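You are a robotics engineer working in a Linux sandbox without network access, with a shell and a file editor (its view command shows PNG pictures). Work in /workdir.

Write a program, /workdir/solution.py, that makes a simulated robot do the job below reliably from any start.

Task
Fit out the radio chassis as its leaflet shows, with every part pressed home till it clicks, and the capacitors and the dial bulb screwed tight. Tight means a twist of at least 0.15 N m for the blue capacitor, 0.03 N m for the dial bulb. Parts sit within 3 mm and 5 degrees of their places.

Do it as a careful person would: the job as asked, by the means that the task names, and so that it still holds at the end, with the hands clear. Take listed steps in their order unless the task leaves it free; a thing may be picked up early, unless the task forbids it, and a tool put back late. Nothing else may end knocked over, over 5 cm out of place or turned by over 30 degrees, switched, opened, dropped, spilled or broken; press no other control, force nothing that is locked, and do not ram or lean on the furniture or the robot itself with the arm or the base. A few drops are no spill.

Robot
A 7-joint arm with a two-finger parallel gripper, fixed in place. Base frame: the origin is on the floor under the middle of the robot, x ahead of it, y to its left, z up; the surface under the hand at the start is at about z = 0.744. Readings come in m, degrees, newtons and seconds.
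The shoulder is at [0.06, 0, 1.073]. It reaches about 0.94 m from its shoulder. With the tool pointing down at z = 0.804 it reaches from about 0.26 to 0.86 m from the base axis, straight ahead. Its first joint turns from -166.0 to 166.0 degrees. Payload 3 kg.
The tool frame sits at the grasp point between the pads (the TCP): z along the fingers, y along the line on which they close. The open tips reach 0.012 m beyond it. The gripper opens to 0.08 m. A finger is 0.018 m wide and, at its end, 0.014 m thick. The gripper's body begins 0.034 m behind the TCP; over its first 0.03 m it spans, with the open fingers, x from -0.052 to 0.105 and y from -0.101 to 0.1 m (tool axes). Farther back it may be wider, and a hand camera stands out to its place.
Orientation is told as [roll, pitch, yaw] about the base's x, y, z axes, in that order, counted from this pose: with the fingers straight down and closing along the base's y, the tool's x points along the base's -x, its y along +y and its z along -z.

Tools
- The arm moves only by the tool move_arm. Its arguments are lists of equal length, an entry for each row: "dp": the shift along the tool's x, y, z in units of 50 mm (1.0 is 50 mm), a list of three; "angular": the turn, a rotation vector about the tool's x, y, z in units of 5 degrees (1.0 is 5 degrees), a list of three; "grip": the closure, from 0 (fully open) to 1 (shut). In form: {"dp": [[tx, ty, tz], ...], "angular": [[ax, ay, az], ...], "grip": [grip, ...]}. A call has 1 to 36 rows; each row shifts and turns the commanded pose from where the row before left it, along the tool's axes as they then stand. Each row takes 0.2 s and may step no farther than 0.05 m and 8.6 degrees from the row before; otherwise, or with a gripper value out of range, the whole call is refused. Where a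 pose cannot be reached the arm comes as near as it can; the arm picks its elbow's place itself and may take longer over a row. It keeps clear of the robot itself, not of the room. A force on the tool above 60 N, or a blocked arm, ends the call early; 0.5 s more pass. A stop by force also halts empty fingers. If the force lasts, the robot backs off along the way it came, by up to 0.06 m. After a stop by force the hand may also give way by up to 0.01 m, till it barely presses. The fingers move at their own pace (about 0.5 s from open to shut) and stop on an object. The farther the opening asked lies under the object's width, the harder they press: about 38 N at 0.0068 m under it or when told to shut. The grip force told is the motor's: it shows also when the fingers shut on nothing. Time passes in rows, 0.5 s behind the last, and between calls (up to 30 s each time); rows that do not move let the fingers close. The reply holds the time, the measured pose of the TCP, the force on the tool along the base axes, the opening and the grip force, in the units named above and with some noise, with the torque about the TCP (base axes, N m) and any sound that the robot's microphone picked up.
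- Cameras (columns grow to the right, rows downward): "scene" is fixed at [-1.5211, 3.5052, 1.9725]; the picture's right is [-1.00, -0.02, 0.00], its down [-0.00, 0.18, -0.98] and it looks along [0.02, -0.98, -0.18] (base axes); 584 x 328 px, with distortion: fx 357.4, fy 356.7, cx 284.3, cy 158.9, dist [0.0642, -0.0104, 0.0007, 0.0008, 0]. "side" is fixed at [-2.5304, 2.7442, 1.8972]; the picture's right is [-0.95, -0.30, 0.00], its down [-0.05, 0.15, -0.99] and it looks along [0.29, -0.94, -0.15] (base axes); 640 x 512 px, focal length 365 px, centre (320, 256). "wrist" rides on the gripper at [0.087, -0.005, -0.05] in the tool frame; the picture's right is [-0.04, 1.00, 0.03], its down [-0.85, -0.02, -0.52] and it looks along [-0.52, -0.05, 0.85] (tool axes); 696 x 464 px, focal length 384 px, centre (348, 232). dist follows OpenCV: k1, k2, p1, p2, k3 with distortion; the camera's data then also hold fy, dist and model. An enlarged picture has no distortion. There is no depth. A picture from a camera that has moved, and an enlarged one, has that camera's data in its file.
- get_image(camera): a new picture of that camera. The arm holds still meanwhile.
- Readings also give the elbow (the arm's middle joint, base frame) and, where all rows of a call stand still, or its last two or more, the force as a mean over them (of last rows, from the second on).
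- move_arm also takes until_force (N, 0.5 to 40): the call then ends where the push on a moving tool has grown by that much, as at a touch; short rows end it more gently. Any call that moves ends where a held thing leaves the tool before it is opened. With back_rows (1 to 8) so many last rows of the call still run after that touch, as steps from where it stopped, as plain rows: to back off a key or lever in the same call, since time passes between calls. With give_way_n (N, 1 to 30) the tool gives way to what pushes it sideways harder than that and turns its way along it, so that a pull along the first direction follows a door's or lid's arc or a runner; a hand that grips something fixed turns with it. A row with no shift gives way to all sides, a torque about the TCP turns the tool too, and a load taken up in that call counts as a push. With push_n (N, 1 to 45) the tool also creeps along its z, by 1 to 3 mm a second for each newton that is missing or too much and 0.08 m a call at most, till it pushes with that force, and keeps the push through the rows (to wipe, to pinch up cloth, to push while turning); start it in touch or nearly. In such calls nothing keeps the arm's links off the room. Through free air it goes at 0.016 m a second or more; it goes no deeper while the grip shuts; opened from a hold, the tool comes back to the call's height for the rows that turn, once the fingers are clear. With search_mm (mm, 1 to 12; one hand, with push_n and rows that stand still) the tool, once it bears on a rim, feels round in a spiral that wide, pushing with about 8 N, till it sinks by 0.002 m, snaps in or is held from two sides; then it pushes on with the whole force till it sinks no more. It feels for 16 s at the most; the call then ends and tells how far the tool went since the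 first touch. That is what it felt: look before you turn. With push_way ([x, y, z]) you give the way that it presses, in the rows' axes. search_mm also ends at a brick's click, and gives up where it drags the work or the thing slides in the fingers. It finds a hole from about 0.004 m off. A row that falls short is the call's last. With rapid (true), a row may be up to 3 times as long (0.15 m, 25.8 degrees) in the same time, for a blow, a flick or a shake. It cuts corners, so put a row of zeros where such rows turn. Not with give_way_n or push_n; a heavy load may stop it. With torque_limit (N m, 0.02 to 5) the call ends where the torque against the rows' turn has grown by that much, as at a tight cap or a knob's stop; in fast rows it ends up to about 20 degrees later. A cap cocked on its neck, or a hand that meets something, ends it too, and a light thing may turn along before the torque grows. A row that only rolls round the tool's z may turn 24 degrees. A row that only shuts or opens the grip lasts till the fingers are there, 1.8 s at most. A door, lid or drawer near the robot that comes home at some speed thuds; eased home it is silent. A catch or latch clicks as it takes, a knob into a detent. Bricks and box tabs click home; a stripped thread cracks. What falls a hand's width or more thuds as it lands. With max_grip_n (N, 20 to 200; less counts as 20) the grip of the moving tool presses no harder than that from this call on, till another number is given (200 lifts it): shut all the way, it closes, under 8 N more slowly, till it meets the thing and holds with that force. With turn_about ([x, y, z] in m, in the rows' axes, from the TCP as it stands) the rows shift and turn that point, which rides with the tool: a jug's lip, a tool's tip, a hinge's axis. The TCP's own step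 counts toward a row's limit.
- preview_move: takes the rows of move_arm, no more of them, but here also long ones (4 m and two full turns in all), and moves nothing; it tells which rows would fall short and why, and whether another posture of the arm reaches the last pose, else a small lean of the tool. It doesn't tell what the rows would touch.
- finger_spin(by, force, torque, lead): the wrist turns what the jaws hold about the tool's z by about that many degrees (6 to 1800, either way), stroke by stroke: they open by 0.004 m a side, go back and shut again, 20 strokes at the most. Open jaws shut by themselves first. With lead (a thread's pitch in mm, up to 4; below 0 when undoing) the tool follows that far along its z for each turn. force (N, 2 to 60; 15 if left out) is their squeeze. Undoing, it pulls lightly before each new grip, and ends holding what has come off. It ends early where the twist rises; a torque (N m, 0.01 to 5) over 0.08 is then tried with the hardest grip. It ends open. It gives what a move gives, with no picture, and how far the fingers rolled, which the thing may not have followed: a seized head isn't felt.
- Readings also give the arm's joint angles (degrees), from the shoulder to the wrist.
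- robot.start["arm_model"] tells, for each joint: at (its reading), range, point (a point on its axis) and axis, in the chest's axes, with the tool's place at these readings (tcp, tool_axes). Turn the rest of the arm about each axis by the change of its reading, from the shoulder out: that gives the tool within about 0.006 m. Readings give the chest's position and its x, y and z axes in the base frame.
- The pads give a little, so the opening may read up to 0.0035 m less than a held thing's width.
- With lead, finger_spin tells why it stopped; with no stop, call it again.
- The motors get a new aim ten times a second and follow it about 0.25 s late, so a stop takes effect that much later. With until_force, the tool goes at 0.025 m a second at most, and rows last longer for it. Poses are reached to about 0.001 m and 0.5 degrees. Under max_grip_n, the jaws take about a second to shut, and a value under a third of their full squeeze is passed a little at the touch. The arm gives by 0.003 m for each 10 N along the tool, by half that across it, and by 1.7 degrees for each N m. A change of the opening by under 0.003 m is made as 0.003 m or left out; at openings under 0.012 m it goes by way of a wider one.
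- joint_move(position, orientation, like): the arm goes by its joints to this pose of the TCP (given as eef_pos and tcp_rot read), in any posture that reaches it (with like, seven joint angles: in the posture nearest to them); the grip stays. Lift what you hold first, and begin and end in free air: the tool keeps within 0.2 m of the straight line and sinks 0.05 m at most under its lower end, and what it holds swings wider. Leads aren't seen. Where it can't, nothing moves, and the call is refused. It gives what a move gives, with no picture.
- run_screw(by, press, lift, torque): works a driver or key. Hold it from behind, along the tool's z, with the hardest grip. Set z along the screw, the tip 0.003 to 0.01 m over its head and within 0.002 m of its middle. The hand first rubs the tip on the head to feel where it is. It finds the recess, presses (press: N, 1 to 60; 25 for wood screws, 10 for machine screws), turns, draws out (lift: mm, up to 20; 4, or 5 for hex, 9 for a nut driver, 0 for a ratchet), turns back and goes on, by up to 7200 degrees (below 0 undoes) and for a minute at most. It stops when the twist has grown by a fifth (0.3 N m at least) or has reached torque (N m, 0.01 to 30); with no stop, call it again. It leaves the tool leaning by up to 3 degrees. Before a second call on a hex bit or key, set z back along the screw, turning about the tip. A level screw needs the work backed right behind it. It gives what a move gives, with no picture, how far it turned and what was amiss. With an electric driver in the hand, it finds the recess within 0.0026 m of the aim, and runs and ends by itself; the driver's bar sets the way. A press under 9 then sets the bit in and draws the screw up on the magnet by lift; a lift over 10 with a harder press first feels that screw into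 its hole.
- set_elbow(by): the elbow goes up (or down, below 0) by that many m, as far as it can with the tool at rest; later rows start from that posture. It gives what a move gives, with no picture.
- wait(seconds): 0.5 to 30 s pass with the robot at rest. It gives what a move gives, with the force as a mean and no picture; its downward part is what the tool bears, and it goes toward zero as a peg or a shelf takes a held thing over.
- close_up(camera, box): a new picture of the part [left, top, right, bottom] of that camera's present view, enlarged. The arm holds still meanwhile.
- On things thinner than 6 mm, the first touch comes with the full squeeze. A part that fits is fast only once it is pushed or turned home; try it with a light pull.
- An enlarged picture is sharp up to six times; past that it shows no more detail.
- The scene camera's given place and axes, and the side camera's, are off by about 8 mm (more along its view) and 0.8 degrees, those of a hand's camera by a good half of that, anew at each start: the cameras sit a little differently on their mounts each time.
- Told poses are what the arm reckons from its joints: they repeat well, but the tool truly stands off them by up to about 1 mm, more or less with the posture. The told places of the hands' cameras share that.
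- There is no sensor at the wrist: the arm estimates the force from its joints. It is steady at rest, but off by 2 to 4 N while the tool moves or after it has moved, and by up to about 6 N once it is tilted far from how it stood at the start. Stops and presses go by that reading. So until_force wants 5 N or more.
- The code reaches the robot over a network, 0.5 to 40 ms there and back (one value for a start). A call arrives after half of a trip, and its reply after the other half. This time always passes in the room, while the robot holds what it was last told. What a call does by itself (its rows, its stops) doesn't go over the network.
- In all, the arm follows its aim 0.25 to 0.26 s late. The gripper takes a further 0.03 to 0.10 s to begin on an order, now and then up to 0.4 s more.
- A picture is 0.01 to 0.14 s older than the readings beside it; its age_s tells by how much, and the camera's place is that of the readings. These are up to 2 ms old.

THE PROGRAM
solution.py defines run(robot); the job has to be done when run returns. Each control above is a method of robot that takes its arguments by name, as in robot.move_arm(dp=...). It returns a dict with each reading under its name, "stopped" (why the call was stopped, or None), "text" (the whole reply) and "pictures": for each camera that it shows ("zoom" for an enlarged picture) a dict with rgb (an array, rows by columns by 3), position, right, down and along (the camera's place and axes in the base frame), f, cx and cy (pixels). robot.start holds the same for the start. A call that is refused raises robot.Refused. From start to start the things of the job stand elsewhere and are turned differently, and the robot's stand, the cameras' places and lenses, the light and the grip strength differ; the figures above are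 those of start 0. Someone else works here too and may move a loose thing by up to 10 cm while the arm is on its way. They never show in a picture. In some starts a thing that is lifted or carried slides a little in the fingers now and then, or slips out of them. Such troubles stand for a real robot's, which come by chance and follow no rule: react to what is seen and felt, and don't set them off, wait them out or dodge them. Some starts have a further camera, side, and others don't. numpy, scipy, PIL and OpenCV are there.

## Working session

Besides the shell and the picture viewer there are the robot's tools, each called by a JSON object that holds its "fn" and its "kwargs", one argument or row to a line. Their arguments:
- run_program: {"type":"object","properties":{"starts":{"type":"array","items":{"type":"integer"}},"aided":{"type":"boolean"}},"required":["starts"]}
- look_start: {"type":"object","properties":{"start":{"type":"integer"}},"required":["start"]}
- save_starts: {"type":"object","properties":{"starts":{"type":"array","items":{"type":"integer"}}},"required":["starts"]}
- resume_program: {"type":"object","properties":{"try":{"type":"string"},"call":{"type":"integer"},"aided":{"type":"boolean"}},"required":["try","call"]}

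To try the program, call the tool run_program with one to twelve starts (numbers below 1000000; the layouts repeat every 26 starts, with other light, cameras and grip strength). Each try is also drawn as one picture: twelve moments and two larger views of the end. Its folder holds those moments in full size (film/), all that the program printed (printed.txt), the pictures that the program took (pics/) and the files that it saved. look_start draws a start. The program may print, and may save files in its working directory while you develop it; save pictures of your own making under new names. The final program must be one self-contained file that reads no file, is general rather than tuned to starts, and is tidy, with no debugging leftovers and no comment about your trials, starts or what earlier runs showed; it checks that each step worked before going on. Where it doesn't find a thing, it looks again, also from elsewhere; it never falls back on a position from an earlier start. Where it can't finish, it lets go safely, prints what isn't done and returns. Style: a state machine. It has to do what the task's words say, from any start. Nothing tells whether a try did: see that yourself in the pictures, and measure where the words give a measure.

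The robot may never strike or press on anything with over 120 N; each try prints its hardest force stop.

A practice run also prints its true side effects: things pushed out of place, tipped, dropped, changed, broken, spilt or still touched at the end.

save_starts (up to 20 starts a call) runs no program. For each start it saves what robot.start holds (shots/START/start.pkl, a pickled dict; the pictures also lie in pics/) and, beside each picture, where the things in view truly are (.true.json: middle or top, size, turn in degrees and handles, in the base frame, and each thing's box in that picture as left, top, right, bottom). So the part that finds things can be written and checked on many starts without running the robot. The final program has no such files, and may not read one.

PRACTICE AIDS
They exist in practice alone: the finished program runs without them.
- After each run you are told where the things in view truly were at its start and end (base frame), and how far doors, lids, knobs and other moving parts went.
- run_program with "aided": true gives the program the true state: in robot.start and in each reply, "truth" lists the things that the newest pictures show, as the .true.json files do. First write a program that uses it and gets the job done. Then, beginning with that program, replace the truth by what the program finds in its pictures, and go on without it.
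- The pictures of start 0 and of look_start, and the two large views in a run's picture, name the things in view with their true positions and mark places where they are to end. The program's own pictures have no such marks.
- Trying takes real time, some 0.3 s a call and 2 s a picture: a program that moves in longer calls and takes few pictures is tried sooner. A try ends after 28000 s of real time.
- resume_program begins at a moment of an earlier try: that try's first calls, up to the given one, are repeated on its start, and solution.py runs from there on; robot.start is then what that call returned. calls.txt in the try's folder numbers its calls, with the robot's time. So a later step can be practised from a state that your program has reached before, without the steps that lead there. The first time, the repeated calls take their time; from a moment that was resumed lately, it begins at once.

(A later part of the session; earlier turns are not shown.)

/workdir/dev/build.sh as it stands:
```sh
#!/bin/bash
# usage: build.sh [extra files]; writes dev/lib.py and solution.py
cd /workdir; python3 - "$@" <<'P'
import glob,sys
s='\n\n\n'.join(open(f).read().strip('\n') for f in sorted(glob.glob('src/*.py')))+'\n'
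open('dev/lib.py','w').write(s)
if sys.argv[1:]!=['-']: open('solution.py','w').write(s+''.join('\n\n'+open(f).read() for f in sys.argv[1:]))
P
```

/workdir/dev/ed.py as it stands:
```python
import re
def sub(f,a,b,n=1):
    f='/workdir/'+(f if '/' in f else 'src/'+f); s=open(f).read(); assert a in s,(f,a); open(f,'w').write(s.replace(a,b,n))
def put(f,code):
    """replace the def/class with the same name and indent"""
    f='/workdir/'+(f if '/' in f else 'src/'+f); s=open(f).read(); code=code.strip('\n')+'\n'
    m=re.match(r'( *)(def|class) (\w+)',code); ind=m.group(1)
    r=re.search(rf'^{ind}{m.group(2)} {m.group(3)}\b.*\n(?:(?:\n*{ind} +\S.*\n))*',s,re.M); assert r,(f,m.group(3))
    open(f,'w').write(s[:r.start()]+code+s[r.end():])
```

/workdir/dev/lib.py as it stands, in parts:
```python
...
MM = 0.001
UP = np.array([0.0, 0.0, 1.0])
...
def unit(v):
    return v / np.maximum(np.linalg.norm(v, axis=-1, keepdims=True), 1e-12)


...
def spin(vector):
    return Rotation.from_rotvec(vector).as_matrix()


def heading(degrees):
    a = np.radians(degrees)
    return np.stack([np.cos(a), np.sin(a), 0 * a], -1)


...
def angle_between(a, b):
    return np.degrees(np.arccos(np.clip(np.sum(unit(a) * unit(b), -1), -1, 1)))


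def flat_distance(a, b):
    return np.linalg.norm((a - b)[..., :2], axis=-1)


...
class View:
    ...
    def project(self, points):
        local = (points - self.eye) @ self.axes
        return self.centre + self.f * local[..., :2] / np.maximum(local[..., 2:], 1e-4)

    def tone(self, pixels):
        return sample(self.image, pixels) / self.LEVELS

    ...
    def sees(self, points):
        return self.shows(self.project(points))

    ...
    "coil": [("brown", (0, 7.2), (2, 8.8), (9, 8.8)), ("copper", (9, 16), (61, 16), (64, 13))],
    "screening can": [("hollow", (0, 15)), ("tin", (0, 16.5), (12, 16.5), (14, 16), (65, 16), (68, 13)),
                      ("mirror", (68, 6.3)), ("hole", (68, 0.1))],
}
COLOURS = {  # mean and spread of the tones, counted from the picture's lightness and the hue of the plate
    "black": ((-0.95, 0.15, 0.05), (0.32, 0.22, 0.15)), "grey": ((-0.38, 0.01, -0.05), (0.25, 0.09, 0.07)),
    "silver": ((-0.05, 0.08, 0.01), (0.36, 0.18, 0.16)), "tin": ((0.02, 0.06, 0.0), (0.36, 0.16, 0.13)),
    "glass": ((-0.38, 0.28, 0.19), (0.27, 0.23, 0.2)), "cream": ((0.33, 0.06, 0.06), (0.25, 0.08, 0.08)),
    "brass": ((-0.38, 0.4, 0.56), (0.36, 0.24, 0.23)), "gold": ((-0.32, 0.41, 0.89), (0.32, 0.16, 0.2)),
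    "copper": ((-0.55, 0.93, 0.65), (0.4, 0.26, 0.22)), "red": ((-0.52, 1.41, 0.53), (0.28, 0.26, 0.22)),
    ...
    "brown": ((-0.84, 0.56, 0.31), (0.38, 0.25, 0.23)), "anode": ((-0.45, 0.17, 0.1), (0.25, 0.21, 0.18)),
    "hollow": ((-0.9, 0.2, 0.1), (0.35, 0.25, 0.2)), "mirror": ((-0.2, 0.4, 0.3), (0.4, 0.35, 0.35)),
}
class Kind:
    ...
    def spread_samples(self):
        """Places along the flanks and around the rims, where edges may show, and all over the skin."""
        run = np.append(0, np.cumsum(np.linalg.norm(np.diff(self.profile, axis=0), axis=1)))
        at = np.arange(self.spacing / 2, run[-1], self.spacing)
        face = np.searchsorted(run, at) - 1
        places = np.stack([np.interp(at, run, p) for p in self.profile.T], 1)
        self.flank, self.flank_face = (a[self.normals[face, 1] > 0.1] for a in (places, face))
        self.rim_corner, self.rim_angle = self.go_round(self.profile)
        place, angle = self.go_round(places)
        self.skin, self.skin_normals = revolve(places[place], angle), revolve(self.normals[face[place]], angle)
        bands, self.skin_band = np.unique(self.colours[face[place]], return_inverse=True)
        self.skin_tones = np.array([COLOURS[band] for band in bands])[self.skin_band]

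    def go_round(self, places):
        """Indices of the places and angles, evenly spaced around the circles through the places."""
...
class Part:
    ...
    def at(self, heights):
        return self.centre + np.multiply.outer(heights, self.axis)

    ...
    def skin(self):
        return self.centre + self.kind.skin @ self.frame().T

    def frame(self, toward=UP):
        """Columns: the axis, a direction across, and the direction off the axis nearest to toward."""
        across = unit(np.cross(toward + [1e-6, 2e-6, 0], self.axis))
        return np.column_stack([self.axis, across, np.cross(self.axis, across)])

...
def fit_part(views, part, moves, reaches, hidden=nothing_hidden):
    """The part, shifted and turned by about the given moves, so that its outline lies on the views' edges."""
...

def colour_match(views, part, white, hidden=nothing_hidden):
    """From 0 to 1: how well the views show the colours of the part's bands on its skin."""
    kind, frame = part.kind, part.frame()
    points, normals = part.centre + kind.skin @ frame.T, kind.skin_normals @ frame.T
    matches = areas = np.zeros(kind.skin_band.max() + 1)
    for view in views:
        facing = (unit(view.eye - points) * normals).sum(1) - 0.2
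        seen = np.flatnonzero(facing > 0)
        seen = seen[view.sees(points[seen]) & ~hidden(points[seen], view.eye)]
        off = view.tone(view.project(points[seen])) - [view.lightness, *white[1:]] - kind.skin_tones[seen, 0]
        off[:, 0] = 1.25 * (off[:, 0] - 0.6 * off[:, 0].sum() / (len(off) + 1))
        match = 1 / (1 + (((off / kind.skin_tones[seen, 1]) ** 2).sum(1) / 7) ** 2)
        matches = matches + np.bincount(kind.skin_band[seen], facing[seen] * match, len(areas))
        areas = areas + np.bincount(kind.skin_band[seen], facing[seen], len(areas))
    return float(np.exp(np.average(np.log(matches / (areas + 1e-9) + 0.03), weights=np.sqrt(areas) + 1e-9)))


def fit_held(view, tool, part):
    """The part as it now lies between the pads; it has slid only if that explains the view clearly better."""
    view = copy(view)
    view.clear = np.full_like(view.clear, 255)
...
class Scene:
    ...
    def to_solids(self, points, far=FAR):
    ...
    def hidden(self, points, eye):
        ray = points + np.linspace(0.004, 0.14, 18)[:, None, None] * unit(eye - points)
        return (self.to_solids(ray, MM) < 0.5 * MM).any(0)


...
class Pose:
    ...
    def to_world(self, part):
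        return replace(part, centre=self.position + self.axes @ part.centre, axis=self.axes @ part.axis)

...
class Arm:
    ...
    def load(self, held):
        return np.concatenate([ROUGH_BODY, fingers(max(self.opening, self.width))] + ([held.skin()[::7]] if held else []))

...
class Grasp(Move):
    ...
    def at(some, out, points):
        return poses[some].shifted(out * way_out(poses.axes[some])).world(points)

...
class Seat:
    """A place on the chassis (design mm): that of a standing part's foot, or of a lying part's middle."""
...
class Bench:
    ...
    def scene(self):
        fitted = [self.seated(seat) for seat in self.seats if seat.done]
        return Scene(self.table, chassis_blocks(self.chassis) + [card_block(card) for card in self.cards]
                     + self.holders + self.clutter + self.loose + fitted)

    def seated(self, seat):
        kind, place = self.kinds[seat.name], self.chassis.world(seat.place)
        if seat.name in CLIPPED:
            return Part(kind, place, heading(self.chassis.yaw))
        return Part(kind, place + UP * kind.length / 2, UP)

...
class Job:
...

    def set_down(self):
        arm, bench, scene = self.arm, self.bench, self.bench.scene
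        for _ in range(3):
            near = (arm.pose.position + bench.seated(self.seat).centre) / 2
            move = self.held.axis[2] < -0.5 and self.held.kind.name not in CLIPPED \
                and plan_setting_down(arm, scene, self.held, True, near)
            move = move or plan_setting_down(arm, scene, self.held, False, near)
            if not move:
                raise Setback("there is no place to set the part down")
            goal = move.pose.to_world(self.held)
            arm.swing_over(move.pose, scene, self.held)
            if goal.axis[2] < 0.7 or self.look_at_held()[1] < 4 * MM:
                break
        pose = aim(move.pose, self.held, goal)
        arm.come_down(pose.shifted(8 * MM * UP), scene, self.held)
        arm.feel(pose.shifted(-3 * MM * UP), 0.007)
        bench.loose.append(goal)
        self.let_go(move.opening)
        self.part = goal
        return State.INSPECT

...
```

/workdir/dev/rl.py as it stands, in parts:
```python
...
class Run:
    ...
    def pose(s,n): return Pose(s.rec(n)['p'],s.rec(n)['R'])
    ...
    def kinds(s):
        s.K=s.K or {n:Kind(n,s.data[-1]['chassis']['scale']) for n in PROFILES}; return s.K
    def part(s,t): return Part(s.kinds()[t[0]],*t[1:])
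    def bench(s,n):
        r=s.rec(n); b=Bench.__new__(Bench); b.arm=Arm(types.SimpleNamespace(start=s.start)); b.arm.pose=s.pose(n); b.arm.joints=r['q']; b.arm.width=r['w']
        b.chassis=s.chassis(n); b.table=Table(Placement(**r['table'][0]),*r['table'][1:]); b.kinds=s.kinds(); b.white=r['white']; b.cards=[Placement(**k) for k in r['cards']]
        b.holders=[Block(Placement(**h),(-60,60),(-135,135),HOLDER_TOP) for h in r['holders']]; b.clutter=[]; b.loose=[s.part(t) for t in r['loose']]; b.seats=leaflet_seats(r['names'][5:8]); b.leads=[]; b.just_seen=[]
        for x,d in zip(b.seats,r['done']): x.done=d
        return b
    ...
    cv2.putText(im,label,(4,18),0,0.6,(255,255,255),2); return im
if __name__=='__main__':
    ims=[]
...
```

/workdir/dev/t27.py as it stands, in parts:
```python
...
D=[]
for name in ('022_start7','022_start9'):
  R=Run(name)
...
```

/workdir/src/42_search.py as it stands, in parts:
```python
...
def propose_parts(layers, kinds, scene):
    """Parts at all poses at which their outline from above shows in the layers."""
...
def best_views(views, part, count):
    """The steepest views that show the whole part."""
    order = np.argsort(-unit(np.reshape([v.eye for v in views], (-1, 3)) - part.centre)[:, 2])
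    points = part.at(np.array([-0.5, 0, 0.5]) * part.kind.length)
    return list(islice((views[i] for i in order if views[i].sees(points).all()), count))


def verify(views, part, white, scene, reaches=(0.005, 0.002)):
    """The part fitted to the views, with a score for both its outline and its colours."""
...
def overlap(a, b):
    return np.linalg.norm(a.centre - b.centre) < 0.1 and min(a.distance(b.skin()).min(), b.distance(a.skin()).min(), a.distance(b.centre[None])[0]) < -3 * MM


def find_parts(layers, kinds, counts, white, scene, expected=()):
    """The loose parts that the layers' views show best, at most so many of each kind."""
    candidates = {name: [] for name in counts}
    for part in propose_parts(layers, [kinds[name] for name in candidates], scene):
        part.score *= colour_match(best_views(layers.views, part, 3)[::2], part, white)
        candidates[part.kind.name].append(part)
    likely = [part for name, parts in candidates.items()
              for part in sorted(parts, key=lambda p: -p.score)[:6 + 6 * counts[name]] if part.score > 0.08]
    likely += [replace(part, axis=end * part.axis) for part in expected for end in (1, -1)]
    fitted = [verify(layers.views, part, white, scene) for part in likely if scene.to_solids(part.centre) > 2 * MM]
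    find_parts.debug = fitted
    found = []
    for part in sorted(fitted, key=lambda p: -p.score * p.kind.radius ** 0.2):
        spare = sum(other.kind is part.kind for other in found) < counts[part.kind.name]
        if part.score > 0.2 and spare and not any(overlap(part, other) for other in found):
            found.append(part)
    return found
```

```bash
cd /workdir/dev && export OMP_NUM_THREADS=1; python3 - <<'P'
from ed import *
sub('30_parts.py','''[("hollow", (0, 15)), ("tin", (0, 16.5), (12, 16.5), (14, 16), (65, 16), (68, 13)),
                      ("mirror", (68, 6.3)), ("hole", (68, 0.1))]''','''[("hollow", (0, 14.8)), ("tin", (0, 15.8), (66.3, 15.8)), ("silver", (68.3, 13.6)),
                      ("tin", (68.3, 6.5)), ("hole", (68.3, 0.1))]''')
sub('30_parts.py','"mirror": ((-0.2, 0.4, 0.3), (0.4, 0.35, 0.35))','"mirrored wood": ((-0.15, 0.4, 0.38), (0.36, 0.33, 0.36))')
sub('30_parts.py','''        self.skin_tones = np.array([COLOURS[band] for band in bands])[self.skin_band]
''','''        self.skin_tones = np.array([COLOURS[band] for band in bands])[self.skin_band]
        self.skin_mirrors = bands[self.skin_band] == "tin"
''')
put('30_parts.py','''
def colour_match(views, part, white, hidden=nothing_hidden):
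    """From 0 to 1: how well the views show the colours of the part's bands on its skin."""
    kind, points = part.kind, part.skin()
    normals = kind.skin_normals @ part.frame().T
    matches = areas = np.zeros(kind.skin_band.max() + 1)
    for view in views:
        to_eye = unit(view.eye - points)
        facing = (to_eye * normals).sum(1)
        seen = np.flatnonzero(facing > 0.2)
        seen = seen[view.sees(points[seen]) & ~hidden(points[seen], view.eye)]
        tones = kind.skin_tones[seen]
        tones[(kind.skin_mirrors & (2 * facing * normals[:, 2] < to_eye[:, 2]))[seen]] = COLOURS["mirrored wood"]
        off = view.tone(view.project(points[seen])) - [view.lightness, *white[1:]] - tones[:, 0]
        off[:, 0] = 1.25 * (off[:, 0] - 0.6 * off[:, 0].sum() / (len(off) + 1))
        match = 1 / (1 + (((off / tones[:, 1]) ** 2).sum(1) / 7) ** 2)
        matches = matches + np.bincount(kind.skin_band[seen], (facing[seen] - 0.2) * match, len(areas))
        areas = areas + np.bincount(kind.skin_band[seen], facing[seen] - 0.2, len(areas))
    return float(np.exp(np.average(np.log(matches / (areas + 1e-9) + 0.03), weights=np.sqrt(areas) + 1e-9)))
''')
P
./build.sh -; cat > t28.py <<'P'
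from rl import *
import lib,collections
D=[];cnt=collections.Counter()
for name in ('021_start4','021_start9','022_start4','022_start7','022_start9'):
  R=Run(name); prev=None
  for r in R.data:
    if r['state']=='pick': prev=None
    if r['held'] and r['state'] in('insert','set_down'):
        prev=prev or r['held']; k=(name,r['held'][0],r['state']); cnt[k]+=1
        if cnt[k]>(6 if r['state']=='insert' else 2): continue
        n=r['pic']; p=R.pose(n).to_world(R.part(prev)); T=min(r['truth'],key=lambda t:np.linalg.norm(t['centre']-p.centre))
        D.append((f"{name[2]}_{name[-1]} {n} {r['state'][:3]}",R.view(n),R.pose(n),p,R.bench(n).scene,T))
def fit2(view,tool,part,hidden,A=0.001):
    view = copy(view); view.clear = np.full_like(view.clear, 255)
    moves = np.kron(np.eye(2), tool.axes.T); moves[4,:3]=np.cross(tool.axes[:,1],part.centre-tool.position)
    firm=moves*np.array([0.0004,0.0003,0.0007,0.003,0.005,0.003])[:,None]; loose=moves*np.array([A,0.0003,0.004,0.003,0.08,0.003])[:,None]
    stayed = fit_part([view], part, firm, (0.002, 0.001),hidden)
    starts=[]
    for z,a in ((0,0),(4,0),(-4,0),(8,0),(0,0.12),(0,-0.12)):
        m=moves[2]*z*MM+moves[4]*a; starts.append(replace(part,centre=part.centre+m[:3],axis=spin(m[3:])@part.axis))
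    slid = max((fit_part([view], s, loose, (0.004, 0.002, 0.001),hidden) for s in starts), key=lambda p: p.score)
    return stayed,slid
if __name__=='__main__':
  for tag,v,tool,p,sc,T in D:
    a,b=fit2(v,tool,p,sc.hidden,0.0007 if 'ins' in tag else 0.003); foot=lambda q:((q.at(-q.kind.length/2)-p.at(-p.kind.length/2))@tool.axes*1000)[::2].round(1)
    o=''
    for z,an in ((3,0),(0,0.09)):
        q=replace(p,centre=tool.position+spin(an*tool.axes[:,1])@(p.centre-tool.position)-z*MM*tool.axes[:,2],axis=spin(an*tool.axes[:,1])@p.axis)
        c,d=fit2(v,tool,q,sc.hidden,0.0007 if 'ins' in tag else 0.003); o+=f' |{d.score/c.score:.2f} {foot(d)}'
    print(tag,p.kind.name[:5],((T['centre']-p.centre)@tool.axes*1000)[::2].round(0),T['tilt']%90,f'{a.score:.2f}',foot(a),f'{b.score/a.score:.2f}',foot(b),o)
P
python3 t28.py > /tmp/o; grep ins /tmp/o | sed 's/  */ /g; s/\[ /[/g' | awk 'NR%2==0'
```

```text
1_4 52 ins dial [-0. -1.] 0 0.74 [-0.1 -0.1] 1.01 [-0.3 -0.1] |1.95 [-0.3 -0.1] |1.23 [-0.4 -0.1]
1_4 58 ins fuse [0. 0.] 10 0.60 [0.1 0.1] 1.03 [0. -0.] |2.06 [0. -0.] |1.43 [-0. -0.]
1_4 63 ins fuse [-0. 1.] 8 0.65 [0.1 0.8] 1.02 [-0. 0.9] |1.95 [-0. 0.9] |1.37 [-0.1 0.9]
1_4 68 ins fuse [-0. 1.] 11 0.61 [0. 0.3] 1.02 [-0.1 0.3] |1.98 [-0.1 0.3] |1.31 [-0.1 0.3]
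1_9 52 ins dial [-0. -0.] 0 0.54 [-0.1 -0.2] 1.01 [-0.3 -0.2] |1.95 [-0.4 -0.2] |1.11 [-0.5 -0.1]
1_9 58 ins fuse [-1. 2.] 27 0.64 [0.1 0.7] 1.01 [-0.2 0.9] |2.97 [-0.2 0.9] |1.34 [-0.1 0.9]
1_9 63 ins fuse [-1. 1.] 29 0.61 [-0. 0.3] 1.00 [-0.1 0.4] |2.75 [0. 0.3] |1.29 [-0.2 0.5]
1_9 68 ins fuse [-2. 1.] 27 0.63 [0.1 0.9] 1.02 [-0.3 1.3] |2.65 [-0.3 1.3] |1.23 [-0.3 1.3]
2_4 55 ins dial [-0. -0.] 0 0.75 [-0.1 -0.3] 1.01 [-0.1 -0.4] |1.95 [-0.1 -0.4] |1.22 [0.1 -0.4]
2_4 61 ins fuse [0. 0.] 5 0.63 [0.1 -0. ] 1.04 [-0.4 0.6] |1.88 [-0.3 0.6] |1.33 [-0.5 0.8]
2_4 67 ins aeria [1. -0.] 6 0.65 [0.1 0. ] 1.04 [-0.3 0.9] |1.56 [-0.1 0.7] |1.69 [-0.2 0.8]
2_4 77 ins capac [-0. -1.] 1 0.73 [-0. -0.4] 1.01 [0.1 -0.4] |1.32 [0.2 -0.3] |2.18 [0.1 -0.4]
2_4 87 ins capac [-1. -0.] 0 0.68 [-0.2 -0.7] 1.04 [0.1 -0.6] |1.33 [0.1 -0.6] |1.85 [0.2 -0.6]
2_4 100 ins grey [0. 4.] 1 0.37 [0.3 0.3] 2.00 [0.4 4.9] |2.04 [0.4 4.9] |2.23 [0.5 4.9]
2_4 106 ins gold [-0. -0.] 1 0.64 [-0.4 -0.1] 1.04 [-1. 0.2] |1.44 [-1. 0.2] |1.80 [-1.1 0.3]
2_4 121 ins red v [0. -0.] 1 0.69 [0.1 0.2] 1.02 [0.1 0.4] |1.65 [0.2 0.3] |1.72 [0.1 0.4]
2_4 138 ins glass [1. -1.] 1 0.59 [-0.3 -0.1] 1.04 [-0.6 -0. ] |1.34 [-0.5 -0.1] |1.89 [-0.6 -0. ]
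2_4 153 ins glass [-0. -0.] 1 0.61 [-0.1 -0.2] 1.03 [-0.1 -0.1] |1.19 [0. -0.2] |1.89 [-0. -0.2]
2_4 155 ins glass [2. -4.] 21 0.42 [-0.1 -0.5] 1.18 [9. -4.1] |1.35 [8.9 -3.9] |1.64 [6.9 -4.2]
2_4 176 ins coil [-1. -0.] 0 0.69 [-0.2 -0.2] 1.02 [-0.6 -0.1] |1.76 [-0.6 -0.1] |2.52 [-0.4 -0.1]
2_7 51 ins dial [1. 1.] 1 0.60 [-0.1 0. ] 1.00 [-0.3 0. ] |2.20 [-0.5 0.2] |1.18 [-0.1 0.1]
2_7 57 ins fuse [-0. 1.] 7 0.55 [-0. 0.2] 1.02 [-0.4 0.2] |2.44 [0.1 0.4] |1.53 [0. 0.4]
2_7 63 ins aeria [0. 2.] 10 0.52 [0.2 0.9] 1.13 [0.4 0.4] |1.57 [0.3 0.7] |1.43 [0.4 0.4]
2_7 83 ins capac [1. 1.] 1 0.73 [-0.1 -0.2] 1.01 [-0.1 -0.1] |1.55 [-0.1 -0.1] |2.93 [0. -0.1]
2_7 93 ins capac [1. 1.] 1 0.79 [-0.1 -0. ] 1.01 [-0.2 -0. ] |1.67 [-0.1 0. ] |1.91 [-0.1 -0. ]
2_7 106 ins grey [1. 0.] 1 0.70 [-0.1 0.1] 1.01 [-0.2 0.2] |1.52 [-0.2 0.2] |1.97 [-0.1 0.2]
2_7 119 ins gold [1. 3.] 0 0.54 [0.7 0.7] 1.32 [-0.3 2.5] |1.92 [-0.3 2.5] |1.88 [-0.4 2.5]
2_7 129 ins red v [1. 0.] 0 0.69 [0. -0.1] 1.01 [0.1 -0.2] |1.48 [0.2 -0.2] |1.50 [0.1 -0.2]
2_7 142 ins glass [2. 1.] 1 0.61 [0.3 0.8] 1.07 [0.2 1.3] |1.39 [0. 1.4] |1.72 [0.1 1.3]
2_7 155 ins glass [-0. 2.] 0 0.57 [-0.4 -0.4] 1.08 [-0.9 -0. ] |1.66 [-0.8 -0.2] |1.71 [-1.1 0. ]
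2_7 207 ins glass [0. 1.] 1 0.63 [-0.3 -0. ] 1.08 [-1.3 0.8] |1.60 [-1.3 0.7] |1.57 [-1.4 0.8]
2_7 224 ins coil [1. 0.] 0 0.73 [-0.2 -0. ] 1.04 [-0.7 0.1] |1.70 [-0.4 0. ] |1.76 [-0.5 0.1]
2_7 242 ins coil [1. 1.] 0 0.78 [-0.2 0.2] 1.01 [-0.5 0.3] |1.79 [-0.7 0.3] |1.67 [-0.6 0.3]
2_7 252 ins scree [-0. 2.] 0 0.68 [-0.4 1.3] 1.12 [-0.9 1.7] |2.15 [-0.9 1.7] |3.18 [-0.9 1.7]
2_7 254 ins scree [-0. 2.] 1 0.69 [-0.5 1.1] 1.13 [-1. 1.5] |2.00 [-1. 1.5] |3.34 [-1. 1.5]
2_7 260 ins scree [-0. 1.] 1 0.70 [-0.6 0.3] 1.08 [-1.1 0.6] |1.90 [-1. 0.6] |2.67 [-1. 0.6]
2_9 51 ins dial [-1. -0.] 0 0.64 [-0.1 -0.3] 1.03 [3. -1.1] |1.77 [3. -1.] |1.02 [2.7 -1.1]
2_9 57 ins fuse [1. 1.] 29 0.56 [0.2 0.4] 1.08 [-0.4 1.2] |2.53 [-0.1 0.9] |1.50 [-0.4 1.2]
2_9 63 ins aeria [0. -1.] 8 0.53 [-0.2 -0.9] 1.14 [-0.2 -1.1] |1.03 [-0.1 -1.3] |1.19 [-0.1 -1.2]
2_9 87 ins capac [0. 0.] 0 0.63 [-0.1 0.1] 1.01 [-0.3 0.1] |1.62 [-0.3 0.1] |2.24 [1.8 -2. ]
2_9 153 ins capac [-1. -1.] 0 0.66 [-0.3 -0.7] 1.01 [-0.3 -0.8] |1.78 [-0.3 -0.8] |3.07 [-0.3 -0.8]
2_9 163 ins gold [-0. -0.] 0 0.69 [-0.3 -0.1] 1.05 [-0.6 0.1] |1.66 [-0.6 0.1] |1.85 [-0.5 -0.1]
2_9 173 ins grey [-1. -0.] 0 0.64 [-0.6 -0.4] 1.05 [-1. -0.3] |1.28 [-1. -0.4] |1.98 [-1. -0.4]
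2_9 191 ins red v [0. 2.] 0 0.48 [0.3 0.7] 1.47 [-0.7 2.7] |1.97 [-0.6 2.6] |2.75 [-0.7 2.7]
2_9 2616 ins glass [-1. -1.] 1 0.54 [-0.5 -1. ] 1.08 [-0.4 -1.2] |1.13 [-0.4 -1.2] |1.89 [-0.4 -1.2]
2_9 2629 ins glass [-1. -1.] 0 0.56 [-0.3 -0.9] 1.01 [-0.2 -1.1] |1.11 [-0.2 -1.1] |1.47 [-0.2 -1.1]
2_9 2644 ins glass [-0. -0.] 1 0.56 [-0.1 -0.4] 1.00 [0. -0.4] |1.34 [-0. -0.4] |1.66 [-0. -0.4]
2_9 2650 ins coil [-1. -1.] 0 0.68 [-0.4 -0.3] 1.06 [-1.3 -0.1] |1.98 [-1.3 -0.1] |2.14 [-1.1 -0.1]
2_9 2663 ins coil [-1. -1.] 0 0.60 [-0.3 -0.3] 1.05 [-1.4 -0.3] |1.55 [-1.4 -0.3] |2.08 [-1.2 -0.3]
2_9 2674 ins scree [0. -1.] 1 0.69 [-0. -0.3] 1.02 [0. -0.2] |2.01 [0. -0.2] |2.85 [0. -0.1]
2_9 2687 ins scree [-0. -0.] 1 0.66 [-0.3 0.1] 1.03 [-0.5 0.2] |2.18 [-0.5 0.2] |4.27 [-0.5 0.3]
2_9 2700 ins scree [0. -1.] 0 0.69 [-0. -0.5] 1.03 [0.2 -0.5] |2.68 [0.1 -0.5] |2.91 [0.2 -0.4]
```

```bash
cd /workdir/dev; grep " set " /tmp/o | sed 's/  */ /g; s/\[ /[/g' | awk 'NR%2==0'; grep -c "mirrored wood" ../src/30_parts.py; cat t22.py
```

```text
1_9 47 set dial [-0. 1.] 2 0.52 [0.2 1.2] 1.32 [-3.7 1.1] |5.23 [-1.6 2.6] |1.35 [0.3 3.7]
2_4 72 set capac [1. -0.] 0 0.77 [0.2 0.4] 1.02 [0.8 -0.1] |2.48 [0.8 -0.1] |1.34 [1.2 -0.1]
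2_4 95 set grey [1. -0.] 1 0.72 [0. 0.5] 1.00 [0.7 0.3] |1.80 [1.1 0.1] |1.48 [0.4 0.4]
2_4 134 set glass [-0. -1.] 1 0.57 [-0.2 -0.4] 1.06 [-0.8 0.8] |1.25 [-0.7 0.6] |1.25 [0. 0.2]
2_4 186 set coil [-1. -1.] 0 0.74 [-0.2 -0.1] 1.16 [2.5 3.9] |2.66 [2.5 3.9] |1.13 [2.5 4. ]
2_7 47 set dial [0. 2.] 2 0.67 [-0.1 0. ] 1.05 [-1.5 1.1] |3.24 [-1.3 0.9] |1.40 [-1.8 1.3]
2_7 78 set capac [-8. 10.] 0 0.23 [-0. 0.2] 2.29 [-0.5 5.5] |1.66 [-0.4 5.5] |1.97 [-9.8 8.1]
2_7 115 set gold [1. -0.] 1 0.74 [-0.1 -0.1] 1.01 [-0.5 0.1] |1.30 [-0.5 0.2] |1.33 [-0.2 -0.1]
2_7 138 set glass [1. 1.] 0 0.57 [0. 0.4] 1.10 [-0.4 1.2] |1.61 [-0.4 1.2] |1.27 [-0.6 1.3]
2_7 213 set coil [2. -0.] 1 0.57 [0.1 0.4] 1.19 [-4. 3.9] |3.01 [-2. 2.4] |1.30 [-2.6 2.8]
2_7 248 set scree [2. 1.] 1 0.76 [0.1 1. ] 1.03 [0.8 0.3] |3.25 [0.8 0.3] |1.40 [1.3 -0.1]
2_9 47 set dial [1. 1.] 1 0.59 [0.4 1.7] 1.24 [-2.5 1.2] |5.33 [0.5 2. ] |1.14 [1.9 3.6]
2_9 93 set capac [-1. -0.] 1 0.76 [-0.1 -0.3] 1.05 [-0.2 -0. ] |2.06 [-0.7 -1.1] |1.09 [8.1 9.3]
2_9 169 set grey [2. -1.] 1 0.66 [0.3 0.1] 1.03 [0.7 -0.2] |2.88 [0.7 -0.2] |1.58 [1. -0.5]
2_9 197 set glass [1. -0.] 1 0.53 [0.2 0.2] 1.05 [2.1 -0.6] |1.58 [2.1 -0.6] |1.38 [1.8 -0.3]
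2_9 2659 set coil [-0. 0.] 1 0.75 [-0.2 0.6] 1.03 [-0.6 1. ] |3.80 [-0.6 1. ] |1.57 [-0.7 1.1]
2_9 2670 set scree [-2. 1.] 1 0.28 [-0.1 0.6] 2.58 [-4.2 3.6] |2.39 [-4.2 3.6] |3.40 [-3.7 3.2]
2
from util import *
import types
ORDER=[('dial bulb',(-55,0,48.5)),('fuse',(-118,0,62)),('aerial rod',(-105,64,102))]+[('capacitor',(*p,48.5)) for p in SOCKETS['capacitor']]+[('gold valve',(5,0,48.5)),('grey valve',(45.8,64,48.5)),('red valve',(-12.2,64,48.5))]+[(n,(*p,48.5)) for n,k in(('glass valve','glass'),('coil','coil'),('screening can','glass')) for p in SOCKETS[k]]
def setup(s):
    D=load(s)
    if s>=100: c,e,sc=world(D)
    else:
        c,e=pickle.load(open('data/cal.pkl','rb'))[s]; T,K=pickle.load(open('data/room.pkl','rb'))[s]; sc=Scene(T,chassis_blocks(c)+[card_block(k) for k in K])
    F,H=pickle.load(open(f'data/found{s}.pkl','rb')); K={n:Kind(n,c.scale) for n in PROFILES}; T=sc.table
    F=[Part(K[n],p,a) for n,p,a,_ in F]; sc.solids+=H+F
    V=views(D,['grid','cal'],e); L=Layers(V,T.frame.origin,T.frame.yaw,(-0.72,T.high[0]),(T.low[1],T.high[1])); C=Clutter(L,sc)
    if s>=100: sc.solids.append(C)
    else: sc.solids+=[Block(Placement(np.array([*t['centre'][:2],T.frame.origin[2]]),t['yaw'],1),(-500*t['size'][0],500*t['size'][0]),(-500*t['size'][1],500*t['size'][1]),1000*t['size'][2]) for t in D['T'] if 'block' in t['name'] or 'wedge' in t['name']]
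    im=mosaic(V,L.grid); im[(C.aside>0)&(C.aside<.003)]=(0,255,0)
    arm=Arm(types.SimpleNamespace(start=D['start']))
    seats=[Part(K[n],c.world(p),heading(c.yaw)) if n in CLIPPED else Part(K[n],c.world(p)+UP*K[n].length/2,UP) for n,p in ORDER]
    return D,c,sc,F,K,L,im,arm,seats
def one(s):
    D,c,sc,F,K,L,im,arm,seats=setup(s); T=sc.table; o=[str(s)]; t0=time.process_time(); n=0
    for p in F:
        i=max(i for i,(n,_) in enumerate(ORDER) if n==p.kind.name); later=Scene(T,[x for x in sc.solids if not(isinstance(x,Part) and x.kind.name in [n for n,_ in ORDER[:i]] and x.kind is not p.kind)]+seats[:i])
        g=plan_grasp(arm,later,p)
        if g is None or g.cost>12:
            d=plan_grasp.debug; g0=plan_grasp(arm,sc,p); f=lambda g,d:'NONE' if g is None else f'u{g.use} c{g.cost:.0f} s{d[1]:.0f} l{d[2]:.0f} r{d[8]:.0f} b{d[9]*1000:.0f}'
            o.append(f'{p.kind.name[:6]} {f(g,d)} (now {g0.cost if g0 else 99:.0f})'); cv2.circle(im,np.int32(L.grid.cell(p.centre))[::-1],22,(0,0,255) if g is None else (255,255,0))
    print(' | '.join(o),round(time.process_time()-t0),flush=True); im=im[::-1][60:].copy(); cv2.putText(im,str(s),(5,20),0,0.7,(255,255,255),2); return im
if __name__=='__main__': tile(pmap(one,[int(a) for a in sys.argv[1:]] or NEW),3)
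```

```bash
cd /workdir/dev && export OMP_NUM_THREADS=1; python3 - <<'P'
from ed import *
put('30_parts.py','''
def fit_held(view, tool, part, hidden):
    """The part as it now lies between the pads; it has slid or swung only if that explains the view clearly better."""
    view = copy(view)
    view.clear = np.full_like(view.clear, 255)
    moves = np.kron(np.eye(2), tool.axes.T)
    moves[4, :3] = np.cross(tool.axes[:, 1], part.centre - tool.position)
    aside, better = (0.003, 1.5) if angle_between(tool.axes[:, 2], -UP) > 30 else (0.0007, 1.13)
    firm = moves * np.array([0.0004, 0.0003, 0.0007, 0.003, 0.005, 0.003])[:, None]
    loose = moves * np.array([aside, 0.0003, 0.004, 0.003, 0.08, 0.003])[:, None]
    stayed = fit_part([view], part, firm, (0.002, 0.001), hidden)
    starts = [replace(part, centre=part.centre - sunk * MM * UP + swung * moves[4, :3],
                      axis=spin(swung * moves[4, 3:]) @ part.axis)
              for sunk, swung in ((0, 0), (4, 0), (-4, 0), (8, 0), (12, 0), (0, 0.12), (0, -0.12))]
    slid = max((fit_part([view], start, loose, (0.004, 0.002, 0.001), hidden) for start in starts), key=lambda p: p.score)
    return slid if slid.score > max(better * stayed.score, 0.35) else stayed
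''')
sub('42_search.py','def find_parts(','def rate_parts(')
put('42_search.py','''
def rate_parts(layers, kinds, counts, white, scene, expected=()):
    """Parts of the counted kinds that the layers' views may show, the likeliest first."""
    candidates = {name: [] for name in counts}
    for part in propose_parts(layers, [kinds[name] for name in candidates], scene):
        part.score *= colour_match(best_views(layers.views, part, 3)[::2], part, white)
        candidates[part.kind.name].append(part)
    likely = [part for name, parts in candidates.items()
              for part in sorted(parts, key=lambda p: -p.score)[:6 + 6 * counts[name]] if part.score > 0.08]
    likely += [replace(part, axis=end * part.axis) for part in expected for end in (1, -1)]
    fitted = [verify(layers.views, part, white, scene) for part in likely if scene.to_solids(part.centre) > 2 * MM]
    return sorted((part for part in fitted if part.score > 0.2), key=lambda p: -p.score * p.kind.radius ** 0.2)


def select_parts(rated, counts, taken=()):
    """The first of the rated parts that leave each other room, at most so many of each kind."""
    found = []
    for part in rated:
        spare = sum(other.kind is part.kind for other in found) < counts[part.kind.name]
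        if spare and not any(overlap(part, other) for other in found + list(taken)):
            found.append(part)
    return found
''')
P
cat > t29.py <<'P'
from rl import *
for s in range(18):
    D=load(s); T=D['T']; c=[t for t in T if 'chassis' in t['name']][0]
    f=lambda t:round(float(flat_distance(np.array(t['centre']),np.array(c['centre']))),2)
    ours=[t for t in T if any(k in t['name'] for k in('valve','bulb','fuse','rod','coil','capac','screening')) and 'holder' not in t['name']]
    print(s,max(map(f,ours)),min([f(t) for t in T if 'block' in t['name'] or 'wedge' in t['name'] or 'chase' in t['name']],default=9),end=' | ')
print()
import collections; cnt=collections.Counter(); A=collections.defaultdict(list);B=collections.defaultdict(list);C=collections.defaultdict(list);E=collections.defaultdict(list); rng=np.random.default_rng(0)
for name in ('021_start4','021_start9','022_start4','022_start7','022_start9'):
  R=Run(name)
  for r in R.data:
    if r['state']=='pick':
        k=(name,r['part'][0],r['part'][2][2]>.7); cnt[k]+=1
        if cnt[k]>4: continue
        n=r['pic']; v=R.view(n); p=R.part(r['part']); b=R.bench(n); b.loose=[q for q in b.loose if np.linalg.norm(q.centre-p.centre)>0.001]; sc=b.scene
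        def f(p):
            q=fit_part([v],p,np.diag([0.001,0.001,0.0004,0.005,0.005,0.01]),(0.003,0.0015),sc.hidden); return round(q.score*colour_match([v],q,r['white'],sc.hidden),2)
        A[k[1:]].append(f(p)); B[k[1:]]+=[f(replace(p,centre=p.centre+d*heading(rng.uniform(0,360)))) for d in(0.015,0.025,0.04)]
    if r['state']=='check':
        n=r['pic']; v=R.view(n); b=R.bench(n); s=Seat(**r['seat']); p=b.seated(s); sc=b.scene
        q=fit_part([v],p,np.diag([0.0005,0.0005,0.002,0.01,0.01,0.01]),(0.004,0.0015),sc.hidden); C[s.name].append(f"{q.score:.2f}*{colour_match([v],q,r['white'],sc.hidden):.2f}/{(q.centre-p.centre)[2]*1000:.1f}")
for k in A: print(k,np.sort(A[k])[:4],np.sort(B[k])[-3:])
for k in C: print(k,*C[k])
P
./build.sh -; python3 t29.py
```

```text
0 0.44 0.37 | 1 0.4 0.39 | 2 0.43 0.42 | 3 0.4 0.43 | 4 0.41 0.37 | 5 0.53 0.41 | 6 0.39 0.41 | 7 0.41 0.39 | 8 0.45 0.42 | 9 0.43 0.33 | 10 0.42 0.39 | 11 0.4 0.4 | 12 0.4 0.42 | 13 0.42 0.37 | 14 0.42 0.43 | 15 0.44 0.41 | 16 0.39 0.43 | 17 0.4 0.39 | 
('dial bulb', np.False_) [0.02 0.46 0.47 0.51] [0.05 0.05 0.05]
('dial bulb', np.True_) [0.33 0.46 0.51 0.6 ] [0.02 0.02 0.03]
('fuse', np.False_) [0.52 0.58 0.59 0.63] [0.08 0.09 0.13]
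('aerial rod', np.False_) [0.55 0.61 0.68] [0.08 0.09 0.12]
('capacitor', np.False_) [0.24 0.57 0.61 0.63] [0.09 0.13 0.2 ]
('capacitor', np.True_) [0.5  0.65 0.7  0.7 ] [0.04 0.04 0.06]
('grey valve', np.False_) [0.54 0.64 0.65 0.67] [0.05 0.05 0.06]
('grey valve', np.True_) [0.37 0.44 0.52] [0.01 0.02 0.02]
('gold valve', np.True_) [0.38 0.49 0.69] [0.03 0.05 0.1 ]
('red valve', np.False_) [0.55 0.57 0.6  0.62] [0.08 0.09 0.1 ]
('red valve', np.True_) [0.49 0.51 0.68] [0.05 0.06 0.08]
('glass valve', np.False_) [0.42 0.45 0.46 0.52] [0.2  0.2  0.24]
('glass valve', np.True_) [0.32 0.34 0.34 0.34] [0.08 0.09 0.11]
('coil', np.True_) [0.44 0.5  0.55 0.61] [0.11 0.14 0.14]
('coil', np.False_) [0.5  0.55 0.63 0.65] [0.16 0.18 0.32]
('gold valve', np.False_) [0.52 0.65 0.67] [0.04 0.06 0.17]
('screening can', np.False_) [0.67 0.67 0.67 0.7 ] [0.04 0.04 0.08]
('screening can', np.True_) [0.64 0.64 0.65 0.67] [0.05 0.06 0.07]
dial bulb 0.60*0.89/0.1 0.58*0.84/-0.1 0.68*0.89/0.2 0.71*0.72/-0.8 0.61*0.81/0.0
fuse 0.68*0.90/-0.1 0.69*0.87/0.3 0.67*0.92/1.3
aerial rod 0.65*0.97/0.5 0.63*0.95/1.1 0.63*1.00/0.8
capacitor 0.84*0.96/-0.2 0.77*0.74/-0.0 0.73*0.95/-0.0 0.71*0.81/-0.8 0.72*0.94/-0.4 0.75*0.96/0.0
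grey valve 0.73*0.94/-0.7 0.71*0.85/-0.9 0.57*0.79/0.4
gold valve 0.70*0.93/0.2 0.69*0.90/-0.2 0.61*0.84/-0.0
red valve 0.71*0.89/-0.0 0.68*0.93/-0.7 0.78*0.88/-1.8
glass valve 0.52*0.82/-0.3 0.67*0.73/-0.8 0.63*0.78/-0.8 0.52*0.77/-0.3 0.56*0.72/-1.6 0.61*0.69/-1.4 0.50*0.77/0.0 0.55*0.85/-0.2 0.60*0.81/0.1
coil 0.85*0.95/-0.3 0.87*0.93/-0.3 0.80*0.92/-0.1 0.81*0.78/0.1 0.74*0.78/0.5
screening can 0.71*0.97/-0.6 0.66*0.95/-0.4 0.81*0.92/-0.0
```

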